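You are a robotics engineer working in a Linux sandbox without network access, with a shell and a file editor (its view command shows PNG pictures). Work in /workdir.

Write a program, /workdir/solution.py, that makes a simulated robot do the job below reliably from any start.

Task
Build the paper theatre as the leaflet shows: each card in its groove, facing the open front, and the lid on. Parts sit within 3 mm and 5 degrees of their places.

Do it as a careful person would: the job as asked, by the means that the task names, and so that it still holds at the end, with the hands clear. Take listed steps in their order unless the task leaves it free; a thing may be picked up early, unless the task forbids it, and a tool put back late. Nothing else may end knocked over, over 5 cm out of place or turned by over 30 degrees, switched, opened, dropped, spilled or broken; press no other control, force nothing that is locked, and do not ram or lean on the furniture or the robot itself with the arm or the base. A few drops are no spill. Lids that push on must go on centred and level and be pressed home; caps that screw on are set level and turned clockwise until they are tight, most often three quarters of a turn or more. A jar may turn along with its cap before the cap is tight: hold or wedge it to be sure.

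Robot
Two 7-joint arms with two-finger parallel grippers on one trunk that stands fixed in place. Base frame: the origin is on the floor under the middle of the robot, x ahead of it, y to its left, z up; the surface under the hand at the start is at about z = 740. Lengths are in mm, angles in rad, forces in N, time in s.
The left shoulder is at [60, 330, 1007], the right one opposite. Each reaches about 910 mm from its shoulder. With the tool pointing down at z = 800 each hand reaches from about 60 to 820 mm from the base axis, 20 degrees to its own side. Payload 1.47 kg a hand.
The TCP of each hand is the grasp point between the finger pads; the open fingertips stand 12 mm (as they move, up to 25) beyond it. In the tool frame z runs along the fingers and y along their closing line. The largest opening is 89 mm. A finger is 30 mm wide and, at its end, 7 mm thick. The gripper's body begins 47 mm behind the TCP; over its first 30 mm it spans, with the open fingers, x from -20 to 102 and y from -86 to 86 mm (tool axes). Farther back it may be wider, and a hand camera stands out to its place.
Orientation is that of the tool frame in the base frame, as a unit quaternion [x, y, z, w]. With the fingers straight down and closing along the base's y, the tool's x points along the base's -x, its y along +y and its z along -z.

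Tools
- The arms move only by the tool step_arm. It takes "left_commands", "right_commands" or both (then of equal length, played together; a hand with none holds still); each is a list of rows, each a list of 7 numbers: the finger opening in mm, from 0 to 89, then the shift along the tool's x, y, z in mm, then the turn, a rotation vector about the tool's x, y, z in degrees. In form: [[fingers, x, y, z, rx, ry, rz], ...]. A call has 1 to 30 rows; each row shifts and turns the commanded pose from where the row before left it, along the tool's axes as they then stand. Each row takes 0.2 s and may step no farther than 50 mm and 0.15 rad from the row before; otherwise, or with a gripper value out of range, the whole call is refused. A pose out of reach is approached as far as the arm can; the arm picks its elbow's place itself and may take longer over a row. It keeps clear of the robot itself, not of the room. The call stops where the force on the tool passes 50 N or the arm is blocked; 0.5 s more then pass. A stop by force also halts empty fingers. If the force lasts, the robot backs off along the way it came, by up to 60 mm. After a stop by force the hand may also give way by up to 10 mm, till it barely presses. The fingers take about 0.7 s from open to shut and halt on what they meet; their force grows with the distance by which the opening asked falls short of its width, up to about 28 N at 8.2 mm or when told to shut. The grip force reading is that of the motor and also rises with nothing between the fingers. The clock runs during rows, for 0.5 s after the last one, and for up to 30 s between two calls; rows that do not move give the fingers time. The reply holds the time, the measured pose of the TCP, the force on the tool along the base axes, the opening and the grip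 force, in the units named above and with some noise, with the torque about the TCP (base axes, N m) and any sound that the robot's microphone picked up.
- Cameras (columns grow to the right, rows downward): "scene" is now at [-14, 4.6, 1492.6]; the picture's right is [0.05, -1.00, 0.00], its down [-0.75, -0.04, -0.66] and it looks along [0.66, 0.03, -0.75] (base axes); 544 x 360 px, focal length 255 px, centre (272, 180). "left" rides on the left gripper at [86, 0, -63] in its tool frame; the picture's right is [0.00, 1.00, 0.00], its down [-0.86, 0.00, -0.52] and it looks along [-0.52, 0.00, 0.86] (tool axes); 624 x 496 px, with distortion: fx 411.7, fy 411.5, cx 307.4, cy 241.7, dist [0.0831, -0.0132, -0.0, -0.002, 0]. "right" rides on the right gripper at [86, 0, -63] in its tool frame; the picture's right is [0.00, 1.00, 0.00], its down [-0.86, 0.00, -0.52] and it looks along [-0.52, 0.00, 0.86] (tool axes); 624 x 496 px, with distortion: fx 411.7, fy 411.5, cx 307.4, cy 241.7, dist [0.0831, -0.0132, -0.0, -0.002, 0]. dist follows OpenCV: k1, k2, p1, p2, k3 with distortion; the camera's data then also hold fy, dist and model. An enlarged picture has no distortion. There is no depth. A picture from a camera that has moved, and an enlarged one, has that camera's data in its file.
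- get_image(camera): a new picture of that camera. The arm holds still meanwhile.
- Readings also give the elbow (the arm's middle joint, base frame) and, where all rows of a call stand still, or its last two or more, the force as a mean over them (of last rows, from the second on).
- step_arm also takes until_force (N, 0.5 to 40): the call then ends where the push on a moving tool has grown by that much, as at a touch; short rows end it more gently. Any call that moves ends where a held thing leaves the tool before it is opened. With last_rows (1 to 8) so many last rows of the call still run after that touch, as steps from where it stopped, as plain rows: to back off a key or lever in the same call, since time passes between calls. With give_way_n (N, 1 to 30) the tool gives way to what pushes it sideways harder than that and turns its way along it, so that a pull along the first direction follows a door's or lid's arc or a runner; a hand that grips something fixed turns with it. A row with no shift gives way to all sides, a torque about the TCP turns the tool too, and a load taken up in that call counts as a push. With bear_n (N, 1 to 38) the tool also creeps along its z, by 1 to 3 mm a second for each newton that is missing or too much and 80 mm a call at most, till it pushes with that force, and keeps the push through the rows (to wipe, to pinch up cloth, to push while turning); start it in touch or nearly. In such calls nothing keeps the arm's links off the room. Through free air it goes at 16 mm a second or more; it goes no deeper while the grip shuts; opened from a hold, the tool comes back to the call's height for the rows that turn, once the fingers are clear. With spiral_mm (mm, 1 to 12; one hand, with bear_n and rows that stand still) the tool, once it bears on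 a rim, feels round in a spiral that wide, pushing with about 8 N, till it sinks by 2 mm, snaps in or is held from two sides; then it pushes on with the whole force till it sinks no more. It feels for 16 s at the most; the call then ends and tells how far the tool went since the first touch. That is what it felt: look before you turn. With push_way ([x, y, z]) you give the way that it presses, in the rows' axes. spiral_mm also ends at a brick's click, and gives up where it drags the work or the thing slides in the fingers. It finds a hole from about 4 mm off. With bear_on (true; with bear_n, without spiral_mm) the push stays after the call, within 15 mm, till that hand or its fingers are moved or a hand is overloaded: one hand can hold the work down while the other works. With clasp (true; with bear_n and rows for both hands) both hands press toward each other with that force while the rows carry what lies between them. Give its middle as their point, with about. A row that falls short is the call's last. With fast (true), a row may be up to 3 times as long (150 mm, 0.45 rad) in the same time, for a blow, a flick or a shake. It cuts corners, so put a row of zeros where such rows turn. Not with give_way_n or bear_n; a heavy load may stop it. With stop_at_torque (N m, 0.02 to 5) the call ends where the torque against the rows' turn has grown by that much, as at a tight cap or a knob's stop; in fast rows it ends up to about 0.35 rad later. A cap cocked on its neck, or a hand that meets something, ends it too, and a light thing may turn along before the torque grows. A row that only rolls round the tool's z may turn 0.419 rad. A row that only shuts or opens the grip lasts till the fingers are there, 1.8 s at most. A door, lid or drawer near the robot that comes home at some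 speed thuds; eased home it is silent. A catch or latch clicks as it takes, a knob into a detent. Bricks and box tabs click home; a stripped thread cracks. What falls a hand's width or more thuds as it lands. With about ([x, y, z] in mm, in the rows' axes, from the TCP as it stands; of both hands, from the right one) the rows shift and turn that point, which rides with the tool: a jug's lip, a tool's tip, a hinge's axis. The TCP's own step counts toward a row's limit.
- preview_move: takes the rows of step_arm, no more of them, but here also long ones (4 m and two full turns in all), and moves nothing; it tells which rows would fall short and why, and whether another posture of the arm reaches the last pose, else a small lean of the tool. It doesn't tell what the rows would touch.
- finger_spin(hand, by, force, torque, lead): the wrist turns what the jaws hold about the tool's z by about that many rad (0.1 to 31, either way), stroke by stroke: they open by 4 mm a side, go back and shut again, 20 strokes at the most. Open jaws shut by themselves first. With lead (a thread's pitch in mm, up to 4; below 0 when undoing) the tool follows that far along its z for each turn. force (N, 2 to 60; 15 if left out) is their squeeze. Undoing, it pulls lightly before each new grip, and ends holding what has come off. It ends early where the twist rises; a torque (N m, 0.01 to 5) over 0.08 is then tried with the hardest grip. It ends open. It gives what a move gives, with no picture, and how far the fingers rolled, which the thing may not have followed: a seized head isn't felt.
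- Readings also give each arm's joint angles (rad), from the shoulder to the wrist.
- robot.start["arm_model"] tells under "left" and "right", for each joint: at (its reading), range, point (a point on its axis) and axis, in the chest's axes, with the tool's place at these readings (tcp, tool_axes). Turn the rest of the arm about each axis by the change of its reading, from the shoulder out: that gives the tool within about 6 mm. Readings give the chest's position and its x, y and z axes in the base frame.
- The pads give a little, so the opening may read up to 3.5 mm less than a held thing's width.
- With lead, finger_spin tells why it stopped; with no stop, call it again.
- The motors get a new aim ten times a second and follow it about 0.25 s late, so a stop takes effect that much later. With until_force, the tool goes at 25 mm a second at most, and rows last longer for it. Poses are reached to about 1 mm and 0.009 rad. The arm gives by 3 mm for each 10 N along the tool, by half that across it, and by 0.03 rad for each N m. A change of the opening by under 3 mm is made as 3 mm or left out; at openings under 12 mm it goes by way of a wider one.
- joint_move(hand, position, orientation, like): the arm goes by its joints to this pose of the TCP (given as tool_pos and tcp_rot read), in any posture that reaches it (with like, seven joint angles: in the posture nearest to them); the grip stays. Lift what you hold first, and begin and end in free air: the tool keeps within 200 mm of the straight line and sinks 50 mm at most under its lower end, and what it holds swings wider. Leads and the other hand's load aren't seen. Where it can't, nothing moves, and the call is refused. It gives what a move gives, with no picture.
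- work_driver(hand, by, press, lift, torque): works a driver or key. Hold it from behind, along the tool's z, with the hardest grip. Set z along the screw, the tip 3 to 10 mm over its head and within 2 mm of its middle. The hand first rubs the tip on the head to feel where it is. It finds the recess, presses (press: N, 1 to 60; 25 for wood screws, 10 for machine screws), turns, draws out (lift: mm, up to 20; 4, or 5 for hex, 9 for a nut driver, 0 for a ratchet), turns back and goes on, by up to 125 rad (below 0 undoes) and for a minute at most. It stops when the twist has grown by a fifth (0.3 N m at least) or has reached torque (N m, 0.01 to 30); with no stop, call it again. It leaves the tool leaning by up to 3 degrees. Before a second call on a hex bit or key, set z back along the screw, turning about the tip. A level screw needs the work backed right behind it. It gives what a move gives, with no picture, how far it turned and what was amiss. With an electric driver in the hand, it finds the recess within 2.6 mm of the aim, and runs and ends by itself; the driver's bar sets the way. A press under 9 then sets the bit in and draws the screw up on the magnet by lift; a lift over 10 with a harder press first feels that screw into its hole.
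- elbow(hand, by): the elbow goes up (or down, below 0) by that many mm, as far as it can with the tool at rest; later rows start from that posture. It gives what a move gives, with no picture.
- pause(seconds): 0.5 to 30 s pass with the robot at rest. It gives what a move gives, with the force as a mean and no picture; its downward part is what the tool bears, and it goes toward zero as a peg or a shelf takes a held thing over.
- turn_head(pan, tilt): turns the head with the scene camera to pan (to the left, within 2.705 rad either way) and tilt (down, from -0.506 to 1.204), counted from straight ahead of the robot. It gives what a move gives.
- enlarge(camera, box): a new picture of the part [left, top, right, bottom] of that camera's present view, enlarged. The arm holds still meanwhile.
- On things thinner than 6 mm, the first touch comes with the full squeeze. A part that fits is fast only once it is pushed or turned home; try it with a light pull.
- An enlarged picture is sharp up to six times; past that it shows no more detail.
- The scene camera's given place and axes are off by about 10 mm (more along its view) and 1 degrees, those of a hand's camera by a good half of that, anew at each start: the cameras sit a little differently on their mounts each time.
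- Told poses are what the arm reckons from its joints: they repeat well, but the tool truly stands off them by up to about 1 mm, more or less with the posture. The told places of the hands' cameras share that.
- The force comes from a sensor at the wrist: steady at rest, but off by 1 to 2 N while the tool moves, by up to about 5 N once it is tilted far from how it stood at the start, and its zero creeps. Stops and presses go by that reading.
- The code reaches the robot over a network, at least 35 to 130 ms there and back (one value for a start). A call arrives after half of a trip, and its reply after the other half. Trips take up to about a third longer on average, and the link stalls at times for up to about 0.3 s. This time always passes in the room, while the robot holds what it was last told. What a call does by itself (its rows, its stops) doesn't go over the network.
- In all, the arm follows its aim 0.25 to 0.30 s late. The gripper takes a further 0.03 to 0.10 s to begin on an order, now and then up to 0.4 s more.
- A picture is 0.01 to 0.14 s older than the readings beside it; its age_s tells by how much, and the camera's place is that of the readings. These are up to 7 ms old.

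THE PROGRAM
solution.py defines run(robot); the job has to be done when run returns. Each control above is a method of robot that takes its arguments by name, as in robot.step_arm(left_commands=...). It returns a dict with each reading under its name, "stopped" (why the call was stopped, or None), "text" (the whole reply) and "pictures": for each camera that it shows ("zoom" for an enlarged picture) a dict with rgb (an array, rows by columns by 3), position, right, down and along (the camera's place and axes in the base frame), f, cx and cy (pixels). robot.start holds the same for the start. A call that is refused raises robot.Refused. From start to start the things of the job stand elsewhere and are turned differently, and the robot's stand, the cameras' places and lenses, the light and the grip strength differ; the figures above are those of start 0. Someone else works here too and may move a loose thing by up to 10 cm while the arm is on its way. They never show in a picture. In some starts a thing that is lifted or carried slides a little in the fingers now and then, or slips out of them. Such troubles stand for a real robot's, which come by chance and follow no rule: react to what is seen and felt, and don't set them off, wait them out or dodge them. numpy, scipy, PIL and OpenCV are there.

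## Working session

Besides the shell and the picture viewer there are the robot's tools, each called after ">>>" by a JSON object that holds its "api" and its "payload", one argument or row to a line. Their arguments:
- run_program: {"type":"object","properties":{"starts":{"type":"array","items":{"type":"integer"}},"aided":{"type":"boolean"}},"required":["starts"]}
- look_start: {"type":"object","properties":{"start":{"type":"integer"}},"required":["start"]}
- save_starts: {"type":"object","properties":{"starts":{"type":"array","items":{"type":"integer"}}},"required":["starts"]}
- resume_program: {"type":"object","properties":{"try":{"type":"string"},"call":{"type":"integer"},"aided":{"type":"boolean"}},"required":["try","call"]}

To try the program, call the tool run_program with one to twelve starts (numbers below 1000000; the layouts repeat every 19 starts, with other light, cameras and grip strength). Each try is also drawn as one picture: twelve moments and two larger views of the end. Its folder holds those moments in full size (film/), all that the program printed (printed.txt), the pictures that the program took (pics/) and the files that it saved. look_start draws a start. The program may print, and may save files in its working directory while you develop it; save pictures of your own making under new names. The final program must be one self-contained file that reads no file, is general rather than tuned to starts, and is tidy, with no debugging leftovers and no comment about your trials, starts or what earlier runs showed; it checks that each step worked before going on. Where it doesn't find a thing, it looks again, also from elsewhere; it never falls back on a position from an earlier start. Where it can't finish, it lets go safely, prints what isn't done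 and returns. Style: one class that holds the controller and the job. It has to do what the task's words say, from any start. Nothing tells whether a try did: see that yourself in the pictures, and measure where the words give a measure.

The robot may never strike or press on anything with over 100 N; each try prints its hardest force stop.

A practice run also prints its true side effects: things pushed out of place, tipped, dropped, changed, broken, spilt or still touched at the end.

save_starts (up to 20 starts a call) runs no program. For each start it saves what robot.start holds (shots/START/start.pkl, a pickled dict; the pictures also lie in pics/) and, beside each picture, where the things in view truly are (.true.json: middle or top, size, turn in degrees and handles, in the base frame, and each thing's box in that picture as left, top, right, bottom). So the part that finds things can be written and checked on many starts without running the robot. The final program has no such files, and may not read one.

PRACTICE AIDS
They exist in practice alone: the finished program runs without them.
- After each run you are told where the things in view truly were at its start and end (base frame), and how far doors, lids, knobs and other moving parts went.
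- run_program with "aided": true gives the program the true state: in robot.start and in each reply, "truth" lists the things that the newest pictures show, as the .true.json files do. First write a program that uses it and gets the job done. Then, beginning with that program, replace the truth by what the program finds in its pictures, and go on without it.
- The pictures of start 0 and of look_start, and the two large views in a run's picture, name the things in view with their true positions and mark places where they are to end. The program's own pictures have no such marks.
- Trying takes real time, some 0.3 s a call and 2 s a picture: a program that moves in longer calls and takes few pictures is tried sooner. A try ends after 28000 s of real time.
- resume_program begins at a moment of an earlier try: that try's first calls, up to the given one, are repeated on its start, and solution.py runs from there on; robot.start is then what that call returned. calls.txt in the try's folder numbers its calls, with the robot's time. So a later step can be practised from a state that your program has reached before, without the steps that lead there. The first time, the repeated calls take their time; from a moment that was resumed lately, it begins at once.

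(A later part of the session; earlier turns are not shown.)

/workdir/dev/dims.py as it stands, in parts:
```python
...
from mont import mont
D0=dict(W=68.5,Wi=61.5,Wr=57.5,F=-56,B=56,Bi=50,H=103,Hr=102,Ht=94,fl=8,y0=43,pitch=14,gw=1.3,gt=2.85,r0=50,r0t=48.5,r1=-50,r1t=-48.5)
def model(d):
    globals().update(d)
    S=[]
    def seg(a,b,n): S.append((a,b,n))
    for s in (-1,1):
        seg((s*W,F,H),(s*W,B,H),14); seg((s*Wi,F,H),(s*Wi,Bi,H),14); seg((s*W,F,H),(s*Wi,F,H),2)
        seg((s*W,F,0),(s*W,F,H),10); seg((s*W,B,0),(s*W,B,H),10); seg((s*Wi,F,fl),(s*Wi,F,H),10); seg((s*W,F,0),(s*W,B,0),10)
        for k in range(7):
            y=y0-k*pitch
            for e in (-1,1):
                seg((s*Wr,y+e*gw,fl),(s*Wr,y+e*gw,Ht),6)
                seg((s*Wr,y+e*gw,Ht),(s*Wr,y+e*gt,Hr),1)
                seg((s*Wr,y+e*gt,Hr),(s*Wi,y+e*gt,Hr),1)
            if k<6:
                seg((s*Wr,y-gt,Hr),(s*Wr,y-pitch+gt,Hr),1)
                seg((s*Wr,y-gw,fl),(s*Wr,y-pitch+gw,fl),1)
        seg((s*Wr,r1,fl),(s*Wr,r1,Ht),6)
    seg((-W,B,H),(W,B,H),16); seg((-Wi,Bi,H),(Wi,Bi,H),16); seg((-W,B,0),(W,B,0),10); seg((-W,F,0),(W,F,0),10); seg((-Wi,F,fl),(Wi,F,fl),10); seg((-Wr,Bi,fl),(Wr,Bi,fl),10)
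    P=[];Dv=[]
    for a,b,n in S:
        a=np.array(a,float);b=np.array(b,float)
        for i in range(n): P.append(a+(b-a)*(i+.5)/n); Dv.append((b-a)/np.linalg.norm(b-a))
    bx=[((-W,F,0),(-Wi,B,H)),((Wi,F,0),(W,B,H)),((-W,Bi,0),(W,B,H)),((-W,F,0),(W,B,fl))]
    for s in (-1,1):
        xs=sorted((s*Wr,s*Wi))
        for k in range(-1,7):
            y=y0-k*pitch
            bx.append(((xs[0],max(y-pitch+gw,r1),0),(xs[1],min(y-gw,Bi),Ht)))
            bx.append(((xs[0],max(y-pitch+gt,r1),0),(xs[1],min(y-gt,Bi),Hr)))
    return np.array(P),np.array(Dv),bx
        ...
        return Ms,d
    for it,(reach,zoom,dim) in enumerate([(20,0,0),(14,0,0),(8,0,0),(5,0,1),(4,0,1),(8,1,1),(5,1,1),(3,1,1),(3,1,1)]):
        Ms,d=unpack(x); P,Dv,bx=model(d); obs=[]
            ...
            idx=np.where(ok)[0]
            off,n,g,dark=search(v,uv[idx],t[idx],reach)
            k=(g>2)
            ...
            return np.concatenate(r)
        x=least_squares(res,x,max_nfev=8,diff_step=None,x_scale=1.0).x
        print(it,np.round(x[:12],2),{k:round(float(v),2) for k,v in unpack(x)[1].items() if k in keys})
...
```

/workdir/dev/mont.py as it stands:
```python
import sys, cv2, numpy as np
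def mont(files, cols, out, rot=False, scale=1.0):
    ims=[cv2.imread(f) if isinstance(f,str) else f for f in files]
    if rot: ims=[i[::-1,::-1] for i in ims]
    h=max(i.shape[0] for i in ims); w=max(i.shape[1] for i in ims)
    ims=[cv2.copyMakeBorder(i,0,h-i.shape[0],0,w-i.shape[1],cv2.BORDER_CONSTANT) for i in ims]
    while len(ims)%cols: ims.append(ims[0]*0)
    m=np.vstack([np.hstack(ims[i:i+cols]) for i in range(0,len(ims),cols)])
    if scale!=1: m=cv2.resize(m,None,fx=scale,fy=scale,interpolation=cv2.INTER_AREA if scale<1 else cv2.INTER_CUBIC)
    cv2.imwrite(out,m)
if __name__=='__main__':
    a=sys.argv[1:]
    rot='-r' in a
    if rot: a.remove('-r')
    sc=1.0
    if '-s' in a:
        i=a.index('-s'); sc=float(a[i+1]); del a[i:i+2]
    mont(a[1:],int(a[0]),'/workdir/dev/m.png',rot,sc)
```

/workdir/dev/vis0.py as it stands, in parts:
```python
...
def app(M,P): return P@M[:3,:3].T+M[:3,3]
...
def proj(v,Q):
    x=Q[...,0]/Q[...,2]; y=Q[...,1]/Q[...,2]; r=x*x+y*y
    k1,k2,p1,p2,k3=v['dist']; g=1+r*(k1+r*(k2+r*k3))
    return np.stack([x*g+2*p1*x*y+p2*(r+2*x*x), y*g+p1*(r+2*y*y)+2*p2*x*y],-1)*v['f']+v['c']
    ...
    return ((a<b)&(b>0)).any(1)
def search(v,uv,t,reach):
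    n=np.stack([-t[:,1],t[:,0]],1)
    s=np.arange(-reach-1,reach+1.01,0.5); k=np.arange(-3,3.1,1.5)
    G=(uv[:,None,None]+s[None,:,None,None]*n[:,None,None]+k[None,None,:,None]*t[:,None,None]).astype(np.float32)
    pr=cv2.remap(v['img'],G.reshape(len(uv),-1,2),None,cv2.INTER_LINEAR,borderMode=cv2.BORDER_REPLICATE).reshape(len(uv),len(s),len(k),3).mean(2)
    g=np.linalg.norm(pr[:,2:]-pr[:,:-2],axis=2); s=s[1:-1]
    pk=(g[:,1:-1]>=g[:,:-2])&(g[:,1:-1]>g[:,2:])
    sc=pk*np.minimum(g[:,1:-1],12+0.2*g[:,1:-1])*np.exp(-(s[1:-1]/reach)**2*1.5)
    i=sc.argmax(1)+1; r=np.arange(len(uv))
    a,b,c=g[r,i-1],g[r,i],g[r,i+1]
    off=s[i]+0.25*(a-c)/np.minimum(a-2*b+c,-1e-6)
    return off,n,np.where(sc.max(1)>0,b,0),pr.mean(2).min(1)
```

View /workdir/dev/m.png

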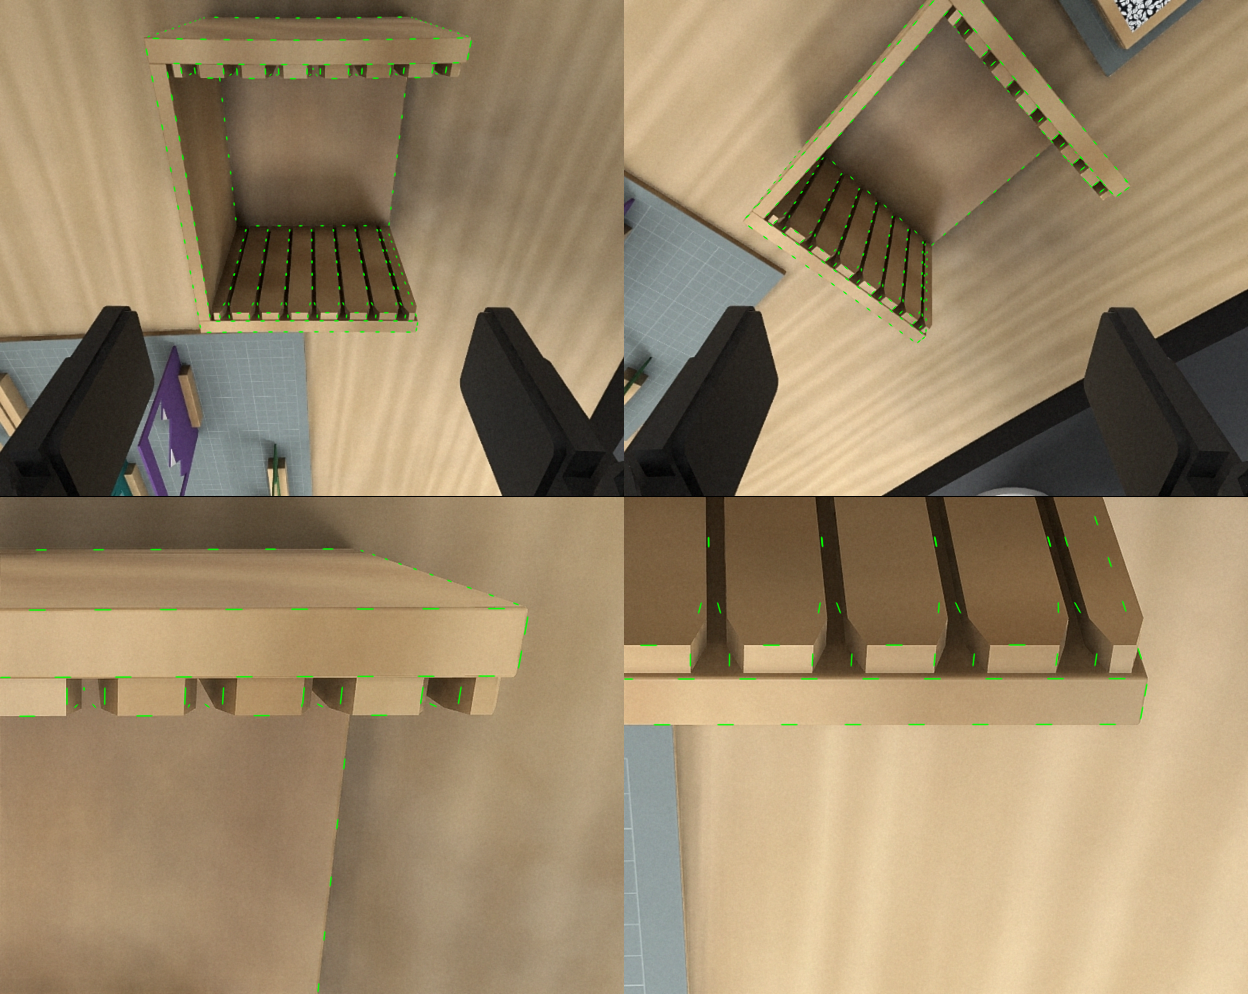

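```bash
cd /workdir/dev; python3 - <<'EOF'
s=open('vis0.py').read()
s=s.replace("def search(v,uv,t,reach):","def search(v,uv,t,reach,pol=None):")
s=s.replace("    pk=(g","    if pol is not None: g=g*(((pr[:,2:]-pr[:,:-2]).sum(2)*pol[:,None])>=0)\n    pk=(g")
open('vis0.py','w').write(s)
s=open('dims.py').read()
s=s.replace("D0=dict(W=68.5,Wi=61.5,Wr=57.5,F=-56,B=56,Bi=50,H=103,Hr=102,Ht=94,fl=8,y0=43,pitch=14,gw=1.3,gt=2.85,r0=50,r0t=48.5,r1=-50,r1t=-48.5)","D0=dict(W=68.6,Wi=61,Wr=56.2,F=-56,B=56,Bi=50,H=103,Hr=102.5,Ht=95,fl=11,y0=42,pitch=15,gw=1.3,gt=3,r0=50,r0t=48.5,r1=-56,r1t=-48.5)")
s=s.replace("def seg(a,b,n): S.append((a,b,n))","def seg(a,b,n,l=0): S.append((a,b,n,l))")
s=s.replace("y+e*gw,Ht),6)","y+e*gw,Ht),6,e)").replace("y+e*gt,Hr),1)","y+e*gt,Hr),1,e)")
s=s.replace("P=[];Dv=[]","P=[];Dv=[];global LI;LI=[]").replace("for a,b,n in S","for a,b,n,l in S").replace("Dv.append((b-a)/np.linalg.norm(b-a))","Dv.append((b-a)/np.linalg.norm(b-a)); LI.append((0,l,0))")
s=s.replace("off,n,g,dark=search(v,uv[idx],t[idx],reach)","pol=np.sign(((proj(v,app(M,P+np.array(LI)))-uv)*np.stack([-t[:,1],t[:,0]],1)).sum(1))\n            off,n,g,dark=search(v,uv[idx],t[idx],reach,pol[idx])")
s=s.replace("(3,1,1),(3,1,1)]","(4,1,1),(3,1,1),(3,1,1),(3,1,1)]").replace("max_nfev=8","max_nfev=15")
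open('dims.py','w').write(s)
EOF
time python3 dims.py | tail -n 11
```

```text
7 [-0.39  5.73 -8.69 -1.41  0.25 -0.8   0.03  0.77 -0.04  0.09 -0.02  0.77] {'W': 68.57, 'Wi': 60.91, 'Wr': 56.16, 'F': -55.92, 'Bi': 50.12, 'H': 102.43, 'Hr': 101.61, 'Ht': 96.77, 'fl': 11.28, 'y0': 42.07, 'pitch': 15.02, 'gw': 1.23, 'gt': 3.26, 'r1': -56.07}
8 [-0.39  5.74 -8.69 -1.42  0.25 -0.83  0.03  0.77 -0.04  0.08 -0.02  0.79] {'W': 68.56, 'Wi': 60.91, 'Wr': 56.14, 'F': -55.91, 'Bi': 50.12, 'H': 102.47, 'Hr': 101.65, 'Ht': 96.75, 'fl': 11.34, 'y0': 42.06, 'pitch': 15.01, 'gw': 1.23, 'gt': 3.26, 'r1': -56.06}
9 [-0.39  5.74 -8.69 -1.42  0.25 -0.82  0.03  0.77 -0.04  0.08 -0.02  0.78] {'W': 68.56, 'Wi': 60.91, 'Wr': 56.14, 'F': -55.91, 'Bi': 50.11, 'H': 102.47, 'Hr': 101.65, 'Ht': 96.74, 'fl': 11.34, 'y0': 42.06, 'pitch': 15.01, 'gw': 1.23, 'gt': 3.26, 'r1': -56.06}
10 [-0.39  5.74 -8.69 -1.42  0.25 -0.82  0.03  0.77 -0.04  0.08 -0.02  0.78] {'W': 68.56, 'Wi': 60.91, 'Wr': 56.14, 'F': -55.91, 'Bi': 50.12, 'H': 102.47, 'Hr': 101.66, 'Ht': 96.75, 'fl': 11.34, 'y0': 42.06, 'pitch': 15.01, 'gw': 1.23, 'gt': 3.26, 'r1': -56.06}
[[ 0.03 -0.13  0.05 -0.02  0.01  0.06]
 [ 0.08 -0.    0.07  0.04 -0.02 -0.03]
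 [-0.03  0.08  0.02  0.03 -0.01  0.06]
 [-0.09 -0.11 -0.05 -0.03  0.05 -0.01]
 [ 0.01  0.1   0.    0.05  0.02  0.01]
 [-0.03 -0.   -0.03 -0.11 -0.01 -0.05]
 [ 0.04  0.07 -0.08  0.03 -0.03 -0.04]]
real	0m27.903s
user	0m37.937s
sys	0m0.165s
```

View /workdir/dev/m.png

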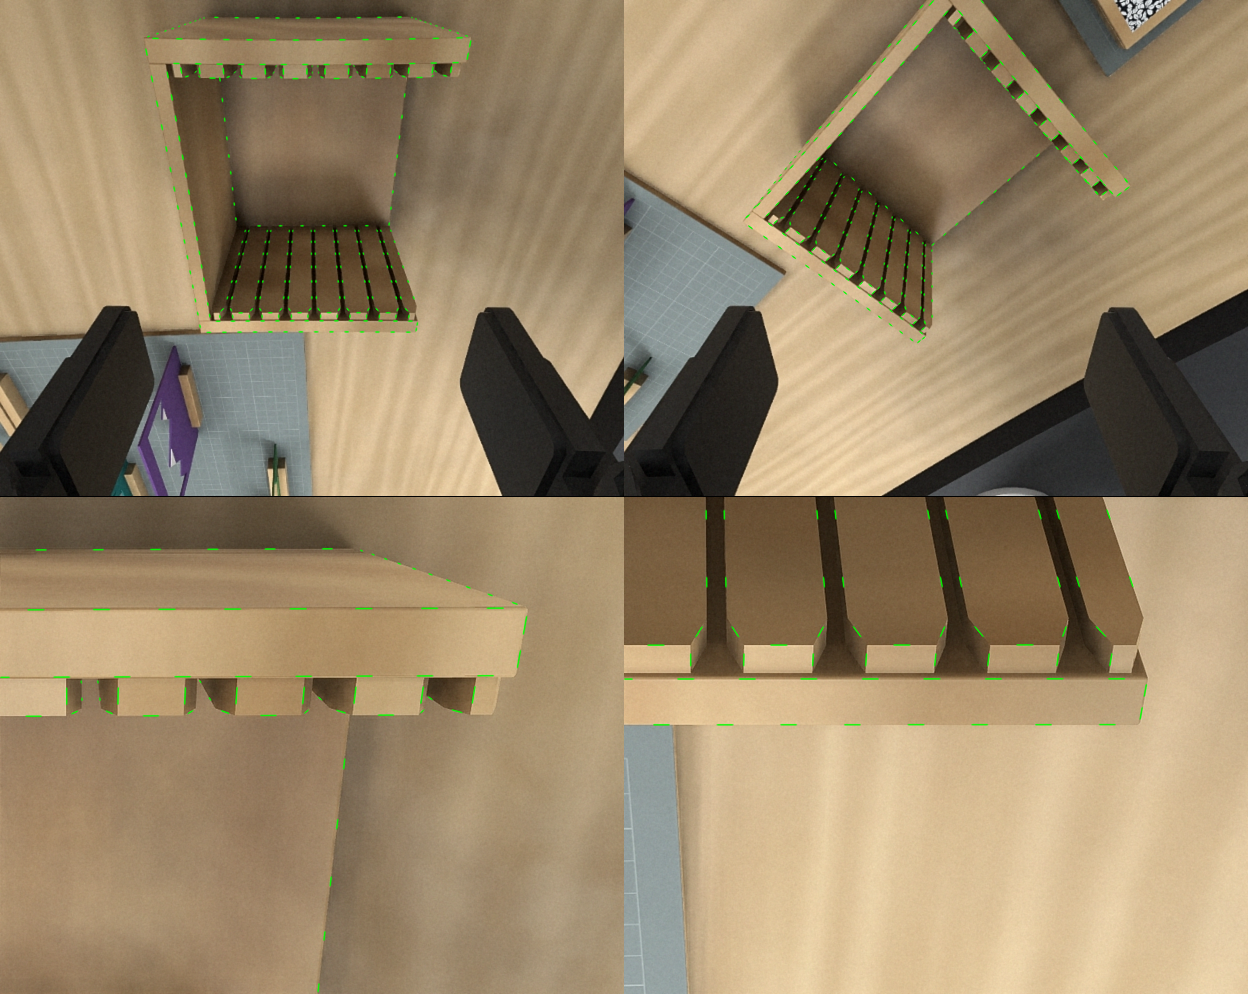

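```bash
cd /workdir/dev; cat > p1_head.py <<'EOF'
"""Builds the paper theatre: seven cards into their grooves, back to front, then the lid."""
import cv2
import numpy as np
from scipy.spatial.transform import Rotation

SIDE = {"left": 1, "right": -1}
UP = np.array([0.0, 0.0, 1.0])
TABLE = 740.0
OPEN = 89.0


def frame(position=(0, 0, 0), turn=(0, 0, 0)):
    """A pose as a 4 x 4 matrix, from a position and a rotation vector in degrees."""
    pose = np.eye(4)
    pose[:3, :3] = Rotation.from_rotvec(np.radians(turn)).as_matrix()
    pose[:3, 3] = position
    return pose


def upright(position, yaw):
    return frame(position, (0, 0, yaw))


def pointing_down(position, yaw):
    return upright(position, yaw) @ frame(turn=(0, 180, 0))


def turn_of(pose):
    return np.degrees(Rotation.from_matrix(pose[:3, :3]).as_rotvec())


def yaw_of(pose):
    return np.degrees(np.arctan2(-pose[0, 1], pose[1, 1]))


def wrap(angle):
    return (angle + 180.0) % 360.0 - 180.0


def carry(pose, points):
    return np.asarray(points, float) @ pose[:3, :3].T + pose[:3, 3]


def shifted(pose, shift):
    return frame(shift) @ pose


def turned(pose, turn, about=None):
    """The pose turned by a rotation vector in base axes, about a point or its own origin."""
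    about = pose[:3, 3] if about is None else np.asarray(about)
    return frame(about, turn) @ frame(-about) @ pose


inv = np.linalg.inv
norm = np.linalg.norm

EOF
cat > p3_ctrl.py <<'EOF'

class Theatre:
    def __init__(self, robot):
        self.robot = robot
        self.state = robot.start
        self.opening = {hand: OPEN for hand in SIDE}
        self.arm = {hand: self.measure_arm(hand) for hand in SIDE}

    # ------------------------------------------------------------------ arms

    def measure_arm(self, hand):
        """Shoulder, greatest stretch, and the wrist's place behind and beside the tool."""
        model = self.robot.start["arm_model"][hand]
        points, axis = np.array(model["point"]), np.array(model["axis"][6])
        wrist = points[5] - model["tcp"]
        return {"shoulder": points[1] + self.robot.start["chest position"],
                "stretch": norm(points[3] - points[1]) + norm(points[4] - points[3]),
                "behind": abs(wrist @ axis), "beside": norm(np.cross(wrist, axis))}

    def tool(self, hand):
        pose = frame(self.state[hand + "_tool_pos"])
        pose[:3, :3] = Rotation.from_quat(self.state[hand + "_tcp_rot"]).as_matrix()
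        return pose

    def spare_reach(self, hand, pose):
        arm = self.arm[hand]
        line = carry(pose, (0, 0, -arm["behind"])) - arm["shoulder"]
        across = norm(np.cross(line, pose[:3, 2])) - arm["beside"]
        return arm["stretch"] - 13.0 - np.hypot(line @ pose[:3, 2], across)

    def leaned(self, hand, pose, outward=None):
        """The pose with the wrist leaned toward the shoulder just as far as reach asks."""
        if outward is None:
            outward = pose[:3, 3] - self.arm[hand]["shoulder"]
        axis = np.cross(outward, UP)
        for lean in np.arange(0.0, 45.0, 0.5):
            trial = turned(pose, axis / norm(axis) * lean)
            if self.spare_reach(hand, trial) >= 0:
                return trial
        raise RuntimeError(f"a place is out of the {hand} arm's reach")

    def split(self, hand, pose):
        """Position, tilt, yaw and wrist roll; the yaw is counted on through the roll's range."""
        axis = np.cross(-UP, pose[:3, 2])
        tilt = axis / max(norm(axis), 1e-9) * np.degrees(np.arccos(np.clip(-pose[2, 2], -1, 1)))
        line = pose[:3, 3] - self.arm[hand]["shoulder"]
        bearing = np.degrees(np.arctan2(line[1], line[0]))
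        roll = wrap(yaw_of(turned(pose, -tilt)) - bearing - 180.0)
        return np.r_[pose[:3, 3], tilt, bearing + 180.0 + roll], roll

    def rows(self, hand, poses, step):
        """Rows of step_arm that lead through the poses."""
        last = self.tool(hand)
        start, roll = self.split(hand, last)
        joint = SIDE[hand] * np.degrees(self.state[hand + "_joint angles"][6])
        start[6] += 360.0 * round((joint - roll) / 360.0)
        rows = []
        for pose in poses:
            end = self.split(hand, pose)[0]
            way = end - start
            count = int(np.ceil(max(norm(way[:3]) / step, (norm(way[3:6]) + abs(way[6])) / 8.0, 1)))
            for i in range(1, count + 1):
                at = start + way * i / count
                here = turned(pointing_down(at[:3], at[6]), at[3:6])
                change = inv(last) @ here
                rows.append([self.opening[hand], *change[:3, 3], *turn_of(change)])
                last = here
            start = end
        return rows

    def play(self, hand, rows, **options):
        for first in range(0, len(rows), 30):
            part = [[float(value) for value in row] for row in rows[first:first + 30]]
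            self.state = self.robot.step_arm(**{hand + "_commands": part}, **options)
            if self.state["stopped"]:
                return False
        return True

    def still(self, hand, count=2):
        return [[self.opening[hand], 0, 0, 0, 0, 0, 0]] * count

    def move(self, hand, *poses, step=40.0, until=None):
        """Goes through the poses; False where a touch or a loss ended the move early."""
        options = {"until_force": until} if until else {}
        if not self.play(hand, self.rows(hand, poses, step) + self.still(hand), **options):
            self.rest()
            return False
        miss = inv(poses[-1]) @ self.tool(hand)
        if norm(miss[:3, 3]) > 8 or norm(turn_of(miss)) > 3:
            raise RuntimeError(f"the {hand} arm fell short of its aim")
        return True

    def rest(self, seconds=0.5):
        self.state = self.robot.pause(seconds=seconds)

    def grip(self, hand, opening):
        self.opening[hand] = opening
        self.play(hand, self.still(hand, 4))
        return self.state[hand + "_finger_gap"]

    def parking(self, hand):
        return pointing_down((540, 500 * SIDE[hand], TABLE + 290), 90 * SIDE[hand])

    def unfold(self, hand):
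        """From any posture to the parking place, with the elbow up and the wrist mid-range."""
        pose = self.parking(hand)
        try:
            self.state = self.robot.joint_move(
                hand=hand, position=pose[:3, 3].tolist(),
                orientation=Rotation.from_matrix(pose[:3, :3]).as_quat().tolist(),
                like=[-0.25, 0.15, -0.1, 1.75, 0.0, 1.25, -1.9])
        except self.robot.Refused:
            pass
        self.move(hand, pose)
EOF
cat > e5.py <<'EOF'

import pickle
def run(robot):
    t = Theatre(robot); log = []
    tr = {x['name'].split()[-1] if 'theatre' in x['name'] else x['name'].split()[0]: x for x in robot.start['truth']}
    def rec(tag, cam, r):
        log.append(dict(tag=tag, hand=cam, pic=list(r['pictures'].values())[0], truth=r.get('truth'), st={k: v for k, v in t.state.items() if k not in ('pictures', 'truth', 'arm_model')}))
    for h in SIDE:
        t.unfold(h); print(h, t.state['t'], t.state[h + '_joint angles'], t.state[h + '_elbow'])
    t.state = robot.turn_head(pan=0.1, tilt=0.85)
    r = robot.get_image(camera='scene'); rec('over', 'scene', r); p = r['pictures']['scene']
    for y in (420, 80, -260):
        q = np.array([p['right'], p['down'], p['along']]) @ (np.array([640, y, 780]) - p['position'])
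        u, v = p['cx'] + p['f'] * q[0] / q[2], p['cy'] + p['f'] * q[1] / q[2]
        rec('tile', 'scene', robot.enlarge(camera='scene', box=[int(u - 84), int(v - 55), int(u + 84), int(v + 56)]))
    for h, names in (('left', 'case mountain arch pine orchard'), ('right', 'sky cottage fence lid')):
        for n in names.split():
            x = tr[n]; c = np.array(x['centre']); F = upright(c, x['yaw'])
            if n == 'case':
                pose = pointing_down(c + [-20, 10, 150], 90)
            elif n == 'lid':
                pose = pointing_down(c + [0, 0, 130], -90)
            else:
                pose = pointing_down(carry(F, (0, -40, 115)), x['yaw'] + (180 if h == 'left' else 0))
            pose = t.leaned(h, pose)
            t.move(h, pose)
            print(n, np.round(t.split(h, pose)[0]), np.round(t.tool(h)[:3, 3] - pose[:3, 3], 1), t.state[h + '_joint angles'])
            rec(n, h, robot.get_image(camera=h))
        t.move(h, t.parking(h))
    pickle.dump(log, open('log.pkl', 'wb'))
EOF
cat p1_head.py p3_ctrl.py e5.py > ../solution.py
```

```text
(no output)
```

>>> {"api": "run_program", "payload": {
  "starts": [7,14],
  "aided": true
}}

```text
start 7: the program ran to its end; ended at 40 s after 29 calls; force stops 0; side effects: none; picture: runs/007_start7/film.png
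truly, at the start (base frame, mm): theatre case middle [649.0, 111.0, 791.0], turned -41.0 degrees; sky card middle [712.0, -306.0, 791.0], turned -101.0 degrees; mountain card middle [615.0, 307.0, 791.0], turned -91.0 degrees; pine card middle [698.0, 445.0, 791.0], turned -91.0 degrees; cottage card middle [618.0, -292.0, 791.0], turned -101.0 degrees; orchard card middle [543.0, 448.0, 791.0], turned -91.0 degrees; fence card middle [690.0, -164.0, 791.0], turned -101.0 degrees; arch card middle [773.0, 304.0, 791.0], turned -91.0 degrees; theatre lid middle [547.0, -146.0, 763.0], turned -101.0 degrees; paper theatre parts board middle [658.0, 376.0, 749.0], turned -91.0 degrees
truly, at the end (base frame, mm): theatre case middle [649.0, 111.0, 791.0], turned -41.0 degrees; sky card middle [712.0, -306.0, 791.0], turned -101.0 degrees; mountain card middle [615.0, 307.0, 791.0], turned -91.0 degrees; pine card middle [698.0, 445.0, 791.0], turned -91.0 degrees; cottage card middle [618.0, -292.0, 791.0], turned -101.0 degrees; orchard card middle [543.0, 448.0, 791.0], turned -91.0 degrees; fence card middle [690.0, -164.0, 791.0], turned -101.0 degrees; arch card middle [773.0, 304.0, 791.0], turned -91.0 degrees; theatre lid middle [547.0, -146.0, 763.0], turned -101.0 degrees; paper theatre parts board middle [658.0, 376.0, 749.0], turned -91.0 degrees; paper theatre parts board middle [614.0, -215.0, 749.0], turned -101.0 degrees
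left 6.9 [-0.33, 0.11, -0.01, 1.726, -0.002, 1.309, -1.911] [139.9, 358.1, 1292.0]
right 13.9 [-0.323, 0.101, -0.017, 1.74, 0.002, 1.3, -1.911] [137.1, -357.0, 1293.0]
case [629. 121. 941.   0.  -0.   0.  90.] [ 1.3 -0.4  2.5] [0.218, 0.492, 0.171, 1.454, -0.082, 1.199, -1.166]
mountain [575. 308. 906.   0.  -0.   0.  89.] [-0.1  0.1  0.3] [-0.04, 0.211, 0.091, 1.96, -0.031, 0.969, -1.525]
arch [733. 305. 906.   0.  -0.   0.  89.] [1.  0.4 0. ] [-0.012, 0.806, 0.086, 1.045, -0.061, 1.292, -1.527]
pine [658. 446. 906.   0.  -0.   0.  89.] [-1.1 -0.5  0.2] [-0.241, 0.52, 0.063, 1.51, -0.031, 1.114, -1.759]
orchard [503. 449. 906.   0.  -0.   0.  89.] [-0.  -0.1 -0.3] [-0.304, 0.035, 0.044, 2.185, -0.01, 0.92, -1.838]
sky [ 673. -298.  906.   -0.    0.    0.  259.] [-0.6  0.8  0. ] [-0.026, 0.536, 0.101, 1.489, -0.058, 1.117, -1.292]
cottage [ 579. -284.  906.   -0.    0.    0.  259.] [-0.2 -0.4  0.6] [-0.028, 0.227, 0.124, 1.939, -0.035, 0.974, -1.267]
fence [ 651. -156.  906.   -0.    0.    0.  259.] [-0.3  0.2 -0.7] [0.182, 0.553, 0.138, 1.464, -0.077, 1.134, -1.052]
lid [ 547. -146.  893.   -0.   -0.    0.  270.] [ 0.2  0.  -0.3] [0.171, 0.25, 0.204, 1.957, -0.063, 0.939, -1.161]

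start 14: the program ran to its end; ended at 36 s after 29 calls; force stops 0; side effects: none; picture: runs/007_start14/film.png
truly, at the start (base frame, mm): theatre case middle [706.0, 27.0, 791.0], turned -24.0 degrees; sky card middle [789.0, -358.0, 791.0], turned -84.0 degrees; mountain card middle [673.0, 213.0, 791.0], turned -91.0 degrees; pine card middle [755.0, 352.0, 791.0], turned -91.0 degrees; cottage card middle [695.0, -372.0, 791.0], turned -84.0 degrees; orchard card middle [600.0, 354.0, 791.0], turned -91.0 degrees; fence card middle [726.0, -228.0, 791.0], turned -84.0 degrees; arch card middle [831.0, 212.0, 791.0], turned -91.0 degrees; theatre lid middle [594.0, -263.0, 763.0], turned -176.0 degrees; paper theatre parts board middle [669.0, -300.0, 749.0], turned -84.0 degrees
truly, at the end (base frame, mm): theatre case middle [706.0, 27.0, 791.0], turned -24.0 degrees; sky card middle [789.0, -358.0, 791.0], turned -84.0 degrees; mountain card middle [673.0, 213.0, 791.0], turned -91.0 degrees; pine card middle [755.0, 352.0, 791.0], turned -91.0 degrees; cottage card middle [695.0, -372.0, 791.0], turned -84.0 degrees; orchard card middle [600.0, 354.0, 791.0], turned -91.0 degrees; fence card middle [726.0, -228.0, 791.0], turned -84.0 degrees; arch card middle [831.0, 212.0, 791.0], turned -91.0 degrees; theatre lid middle [594.0, -263.0, 763.0], turned -176.0 degrees; paper theatre parts board middle [669.0, -300.0, 749.0], turned -84.0 degrees; paper theatre parts board middle [715.0, 283.0, 749.0], turned -91.0 degrees
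left 7.0 [-0.281, 0.099, -0.065, 1.744, 0.009, 1.295, -1.918] [137.0, 356.0, 1293.1]
right 10.8 [-0.218, 0.103, -0.126, 1.738, 0.007, 1.302, -1.922] [137.9, -354.0, 1292.9]
case [686.  37. 941.  -1.  -1.   0.  90.] [ 0.8 -0.3 -0.8] [0.36, 0.901, 0.183, 0.794, -0.148, 1.435, -1.079]
mountain [633. 214. 906.   0.  -0.   0.  89.] [-0.5 -0.5 -1.2] [0.079, 0.436, 0.145, 1.648, -0.065, 1.058, -1.347]
arch [791. 213. 906.  -2. -10.   0.  89.] [ 0.6  0.5 -0.1] [0.108, 0.988, 0.12, 0.775, -0.108, 1.211, -1.393]
pine [715. 353. 906.   0.  -0.   0.  89.] [-1.  -0.1 -0.2] [-0.11, 0.707, 0.119, 1.215, -0.082, 1.223, -1.574]
orchard [560. 355. 906.   0.  -0.   0.  89.] [ 0.2  0.8 -0.2] [-0.183, 0.171, 0.14, 2.016, -0.031, 0.962, -1.62]
sky [ 749. -362.  906.   -0.   -0.    0.  276.] [ 0.9 -0.4  2.2] [-0.045, 0.901, -0.005, 0.874, 0.005, 1.36, -1.717]
cottage [ 655. -376.  906.   -0.   -0.    0.  276.] [-0.5 -0.4 -0.6] [-0.077, 0.48, -0.002, 1.573, 0.0, 1.091, -1.754]
fence [ 686. -232.  906.   -0.   -0.    0.  276.] [0.2 0.6 0. ] [0.113, 0.621, 0.059, 1.349, -0.037, 1.175, -1.501]
lid [ 594. -263.  893.   -0.   -0.    0.  270.] [-0.4 -0.2 -0.3] [0.082, 0.297, 0.045, 1.885, -0.017, 0.956, -1.431]
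```

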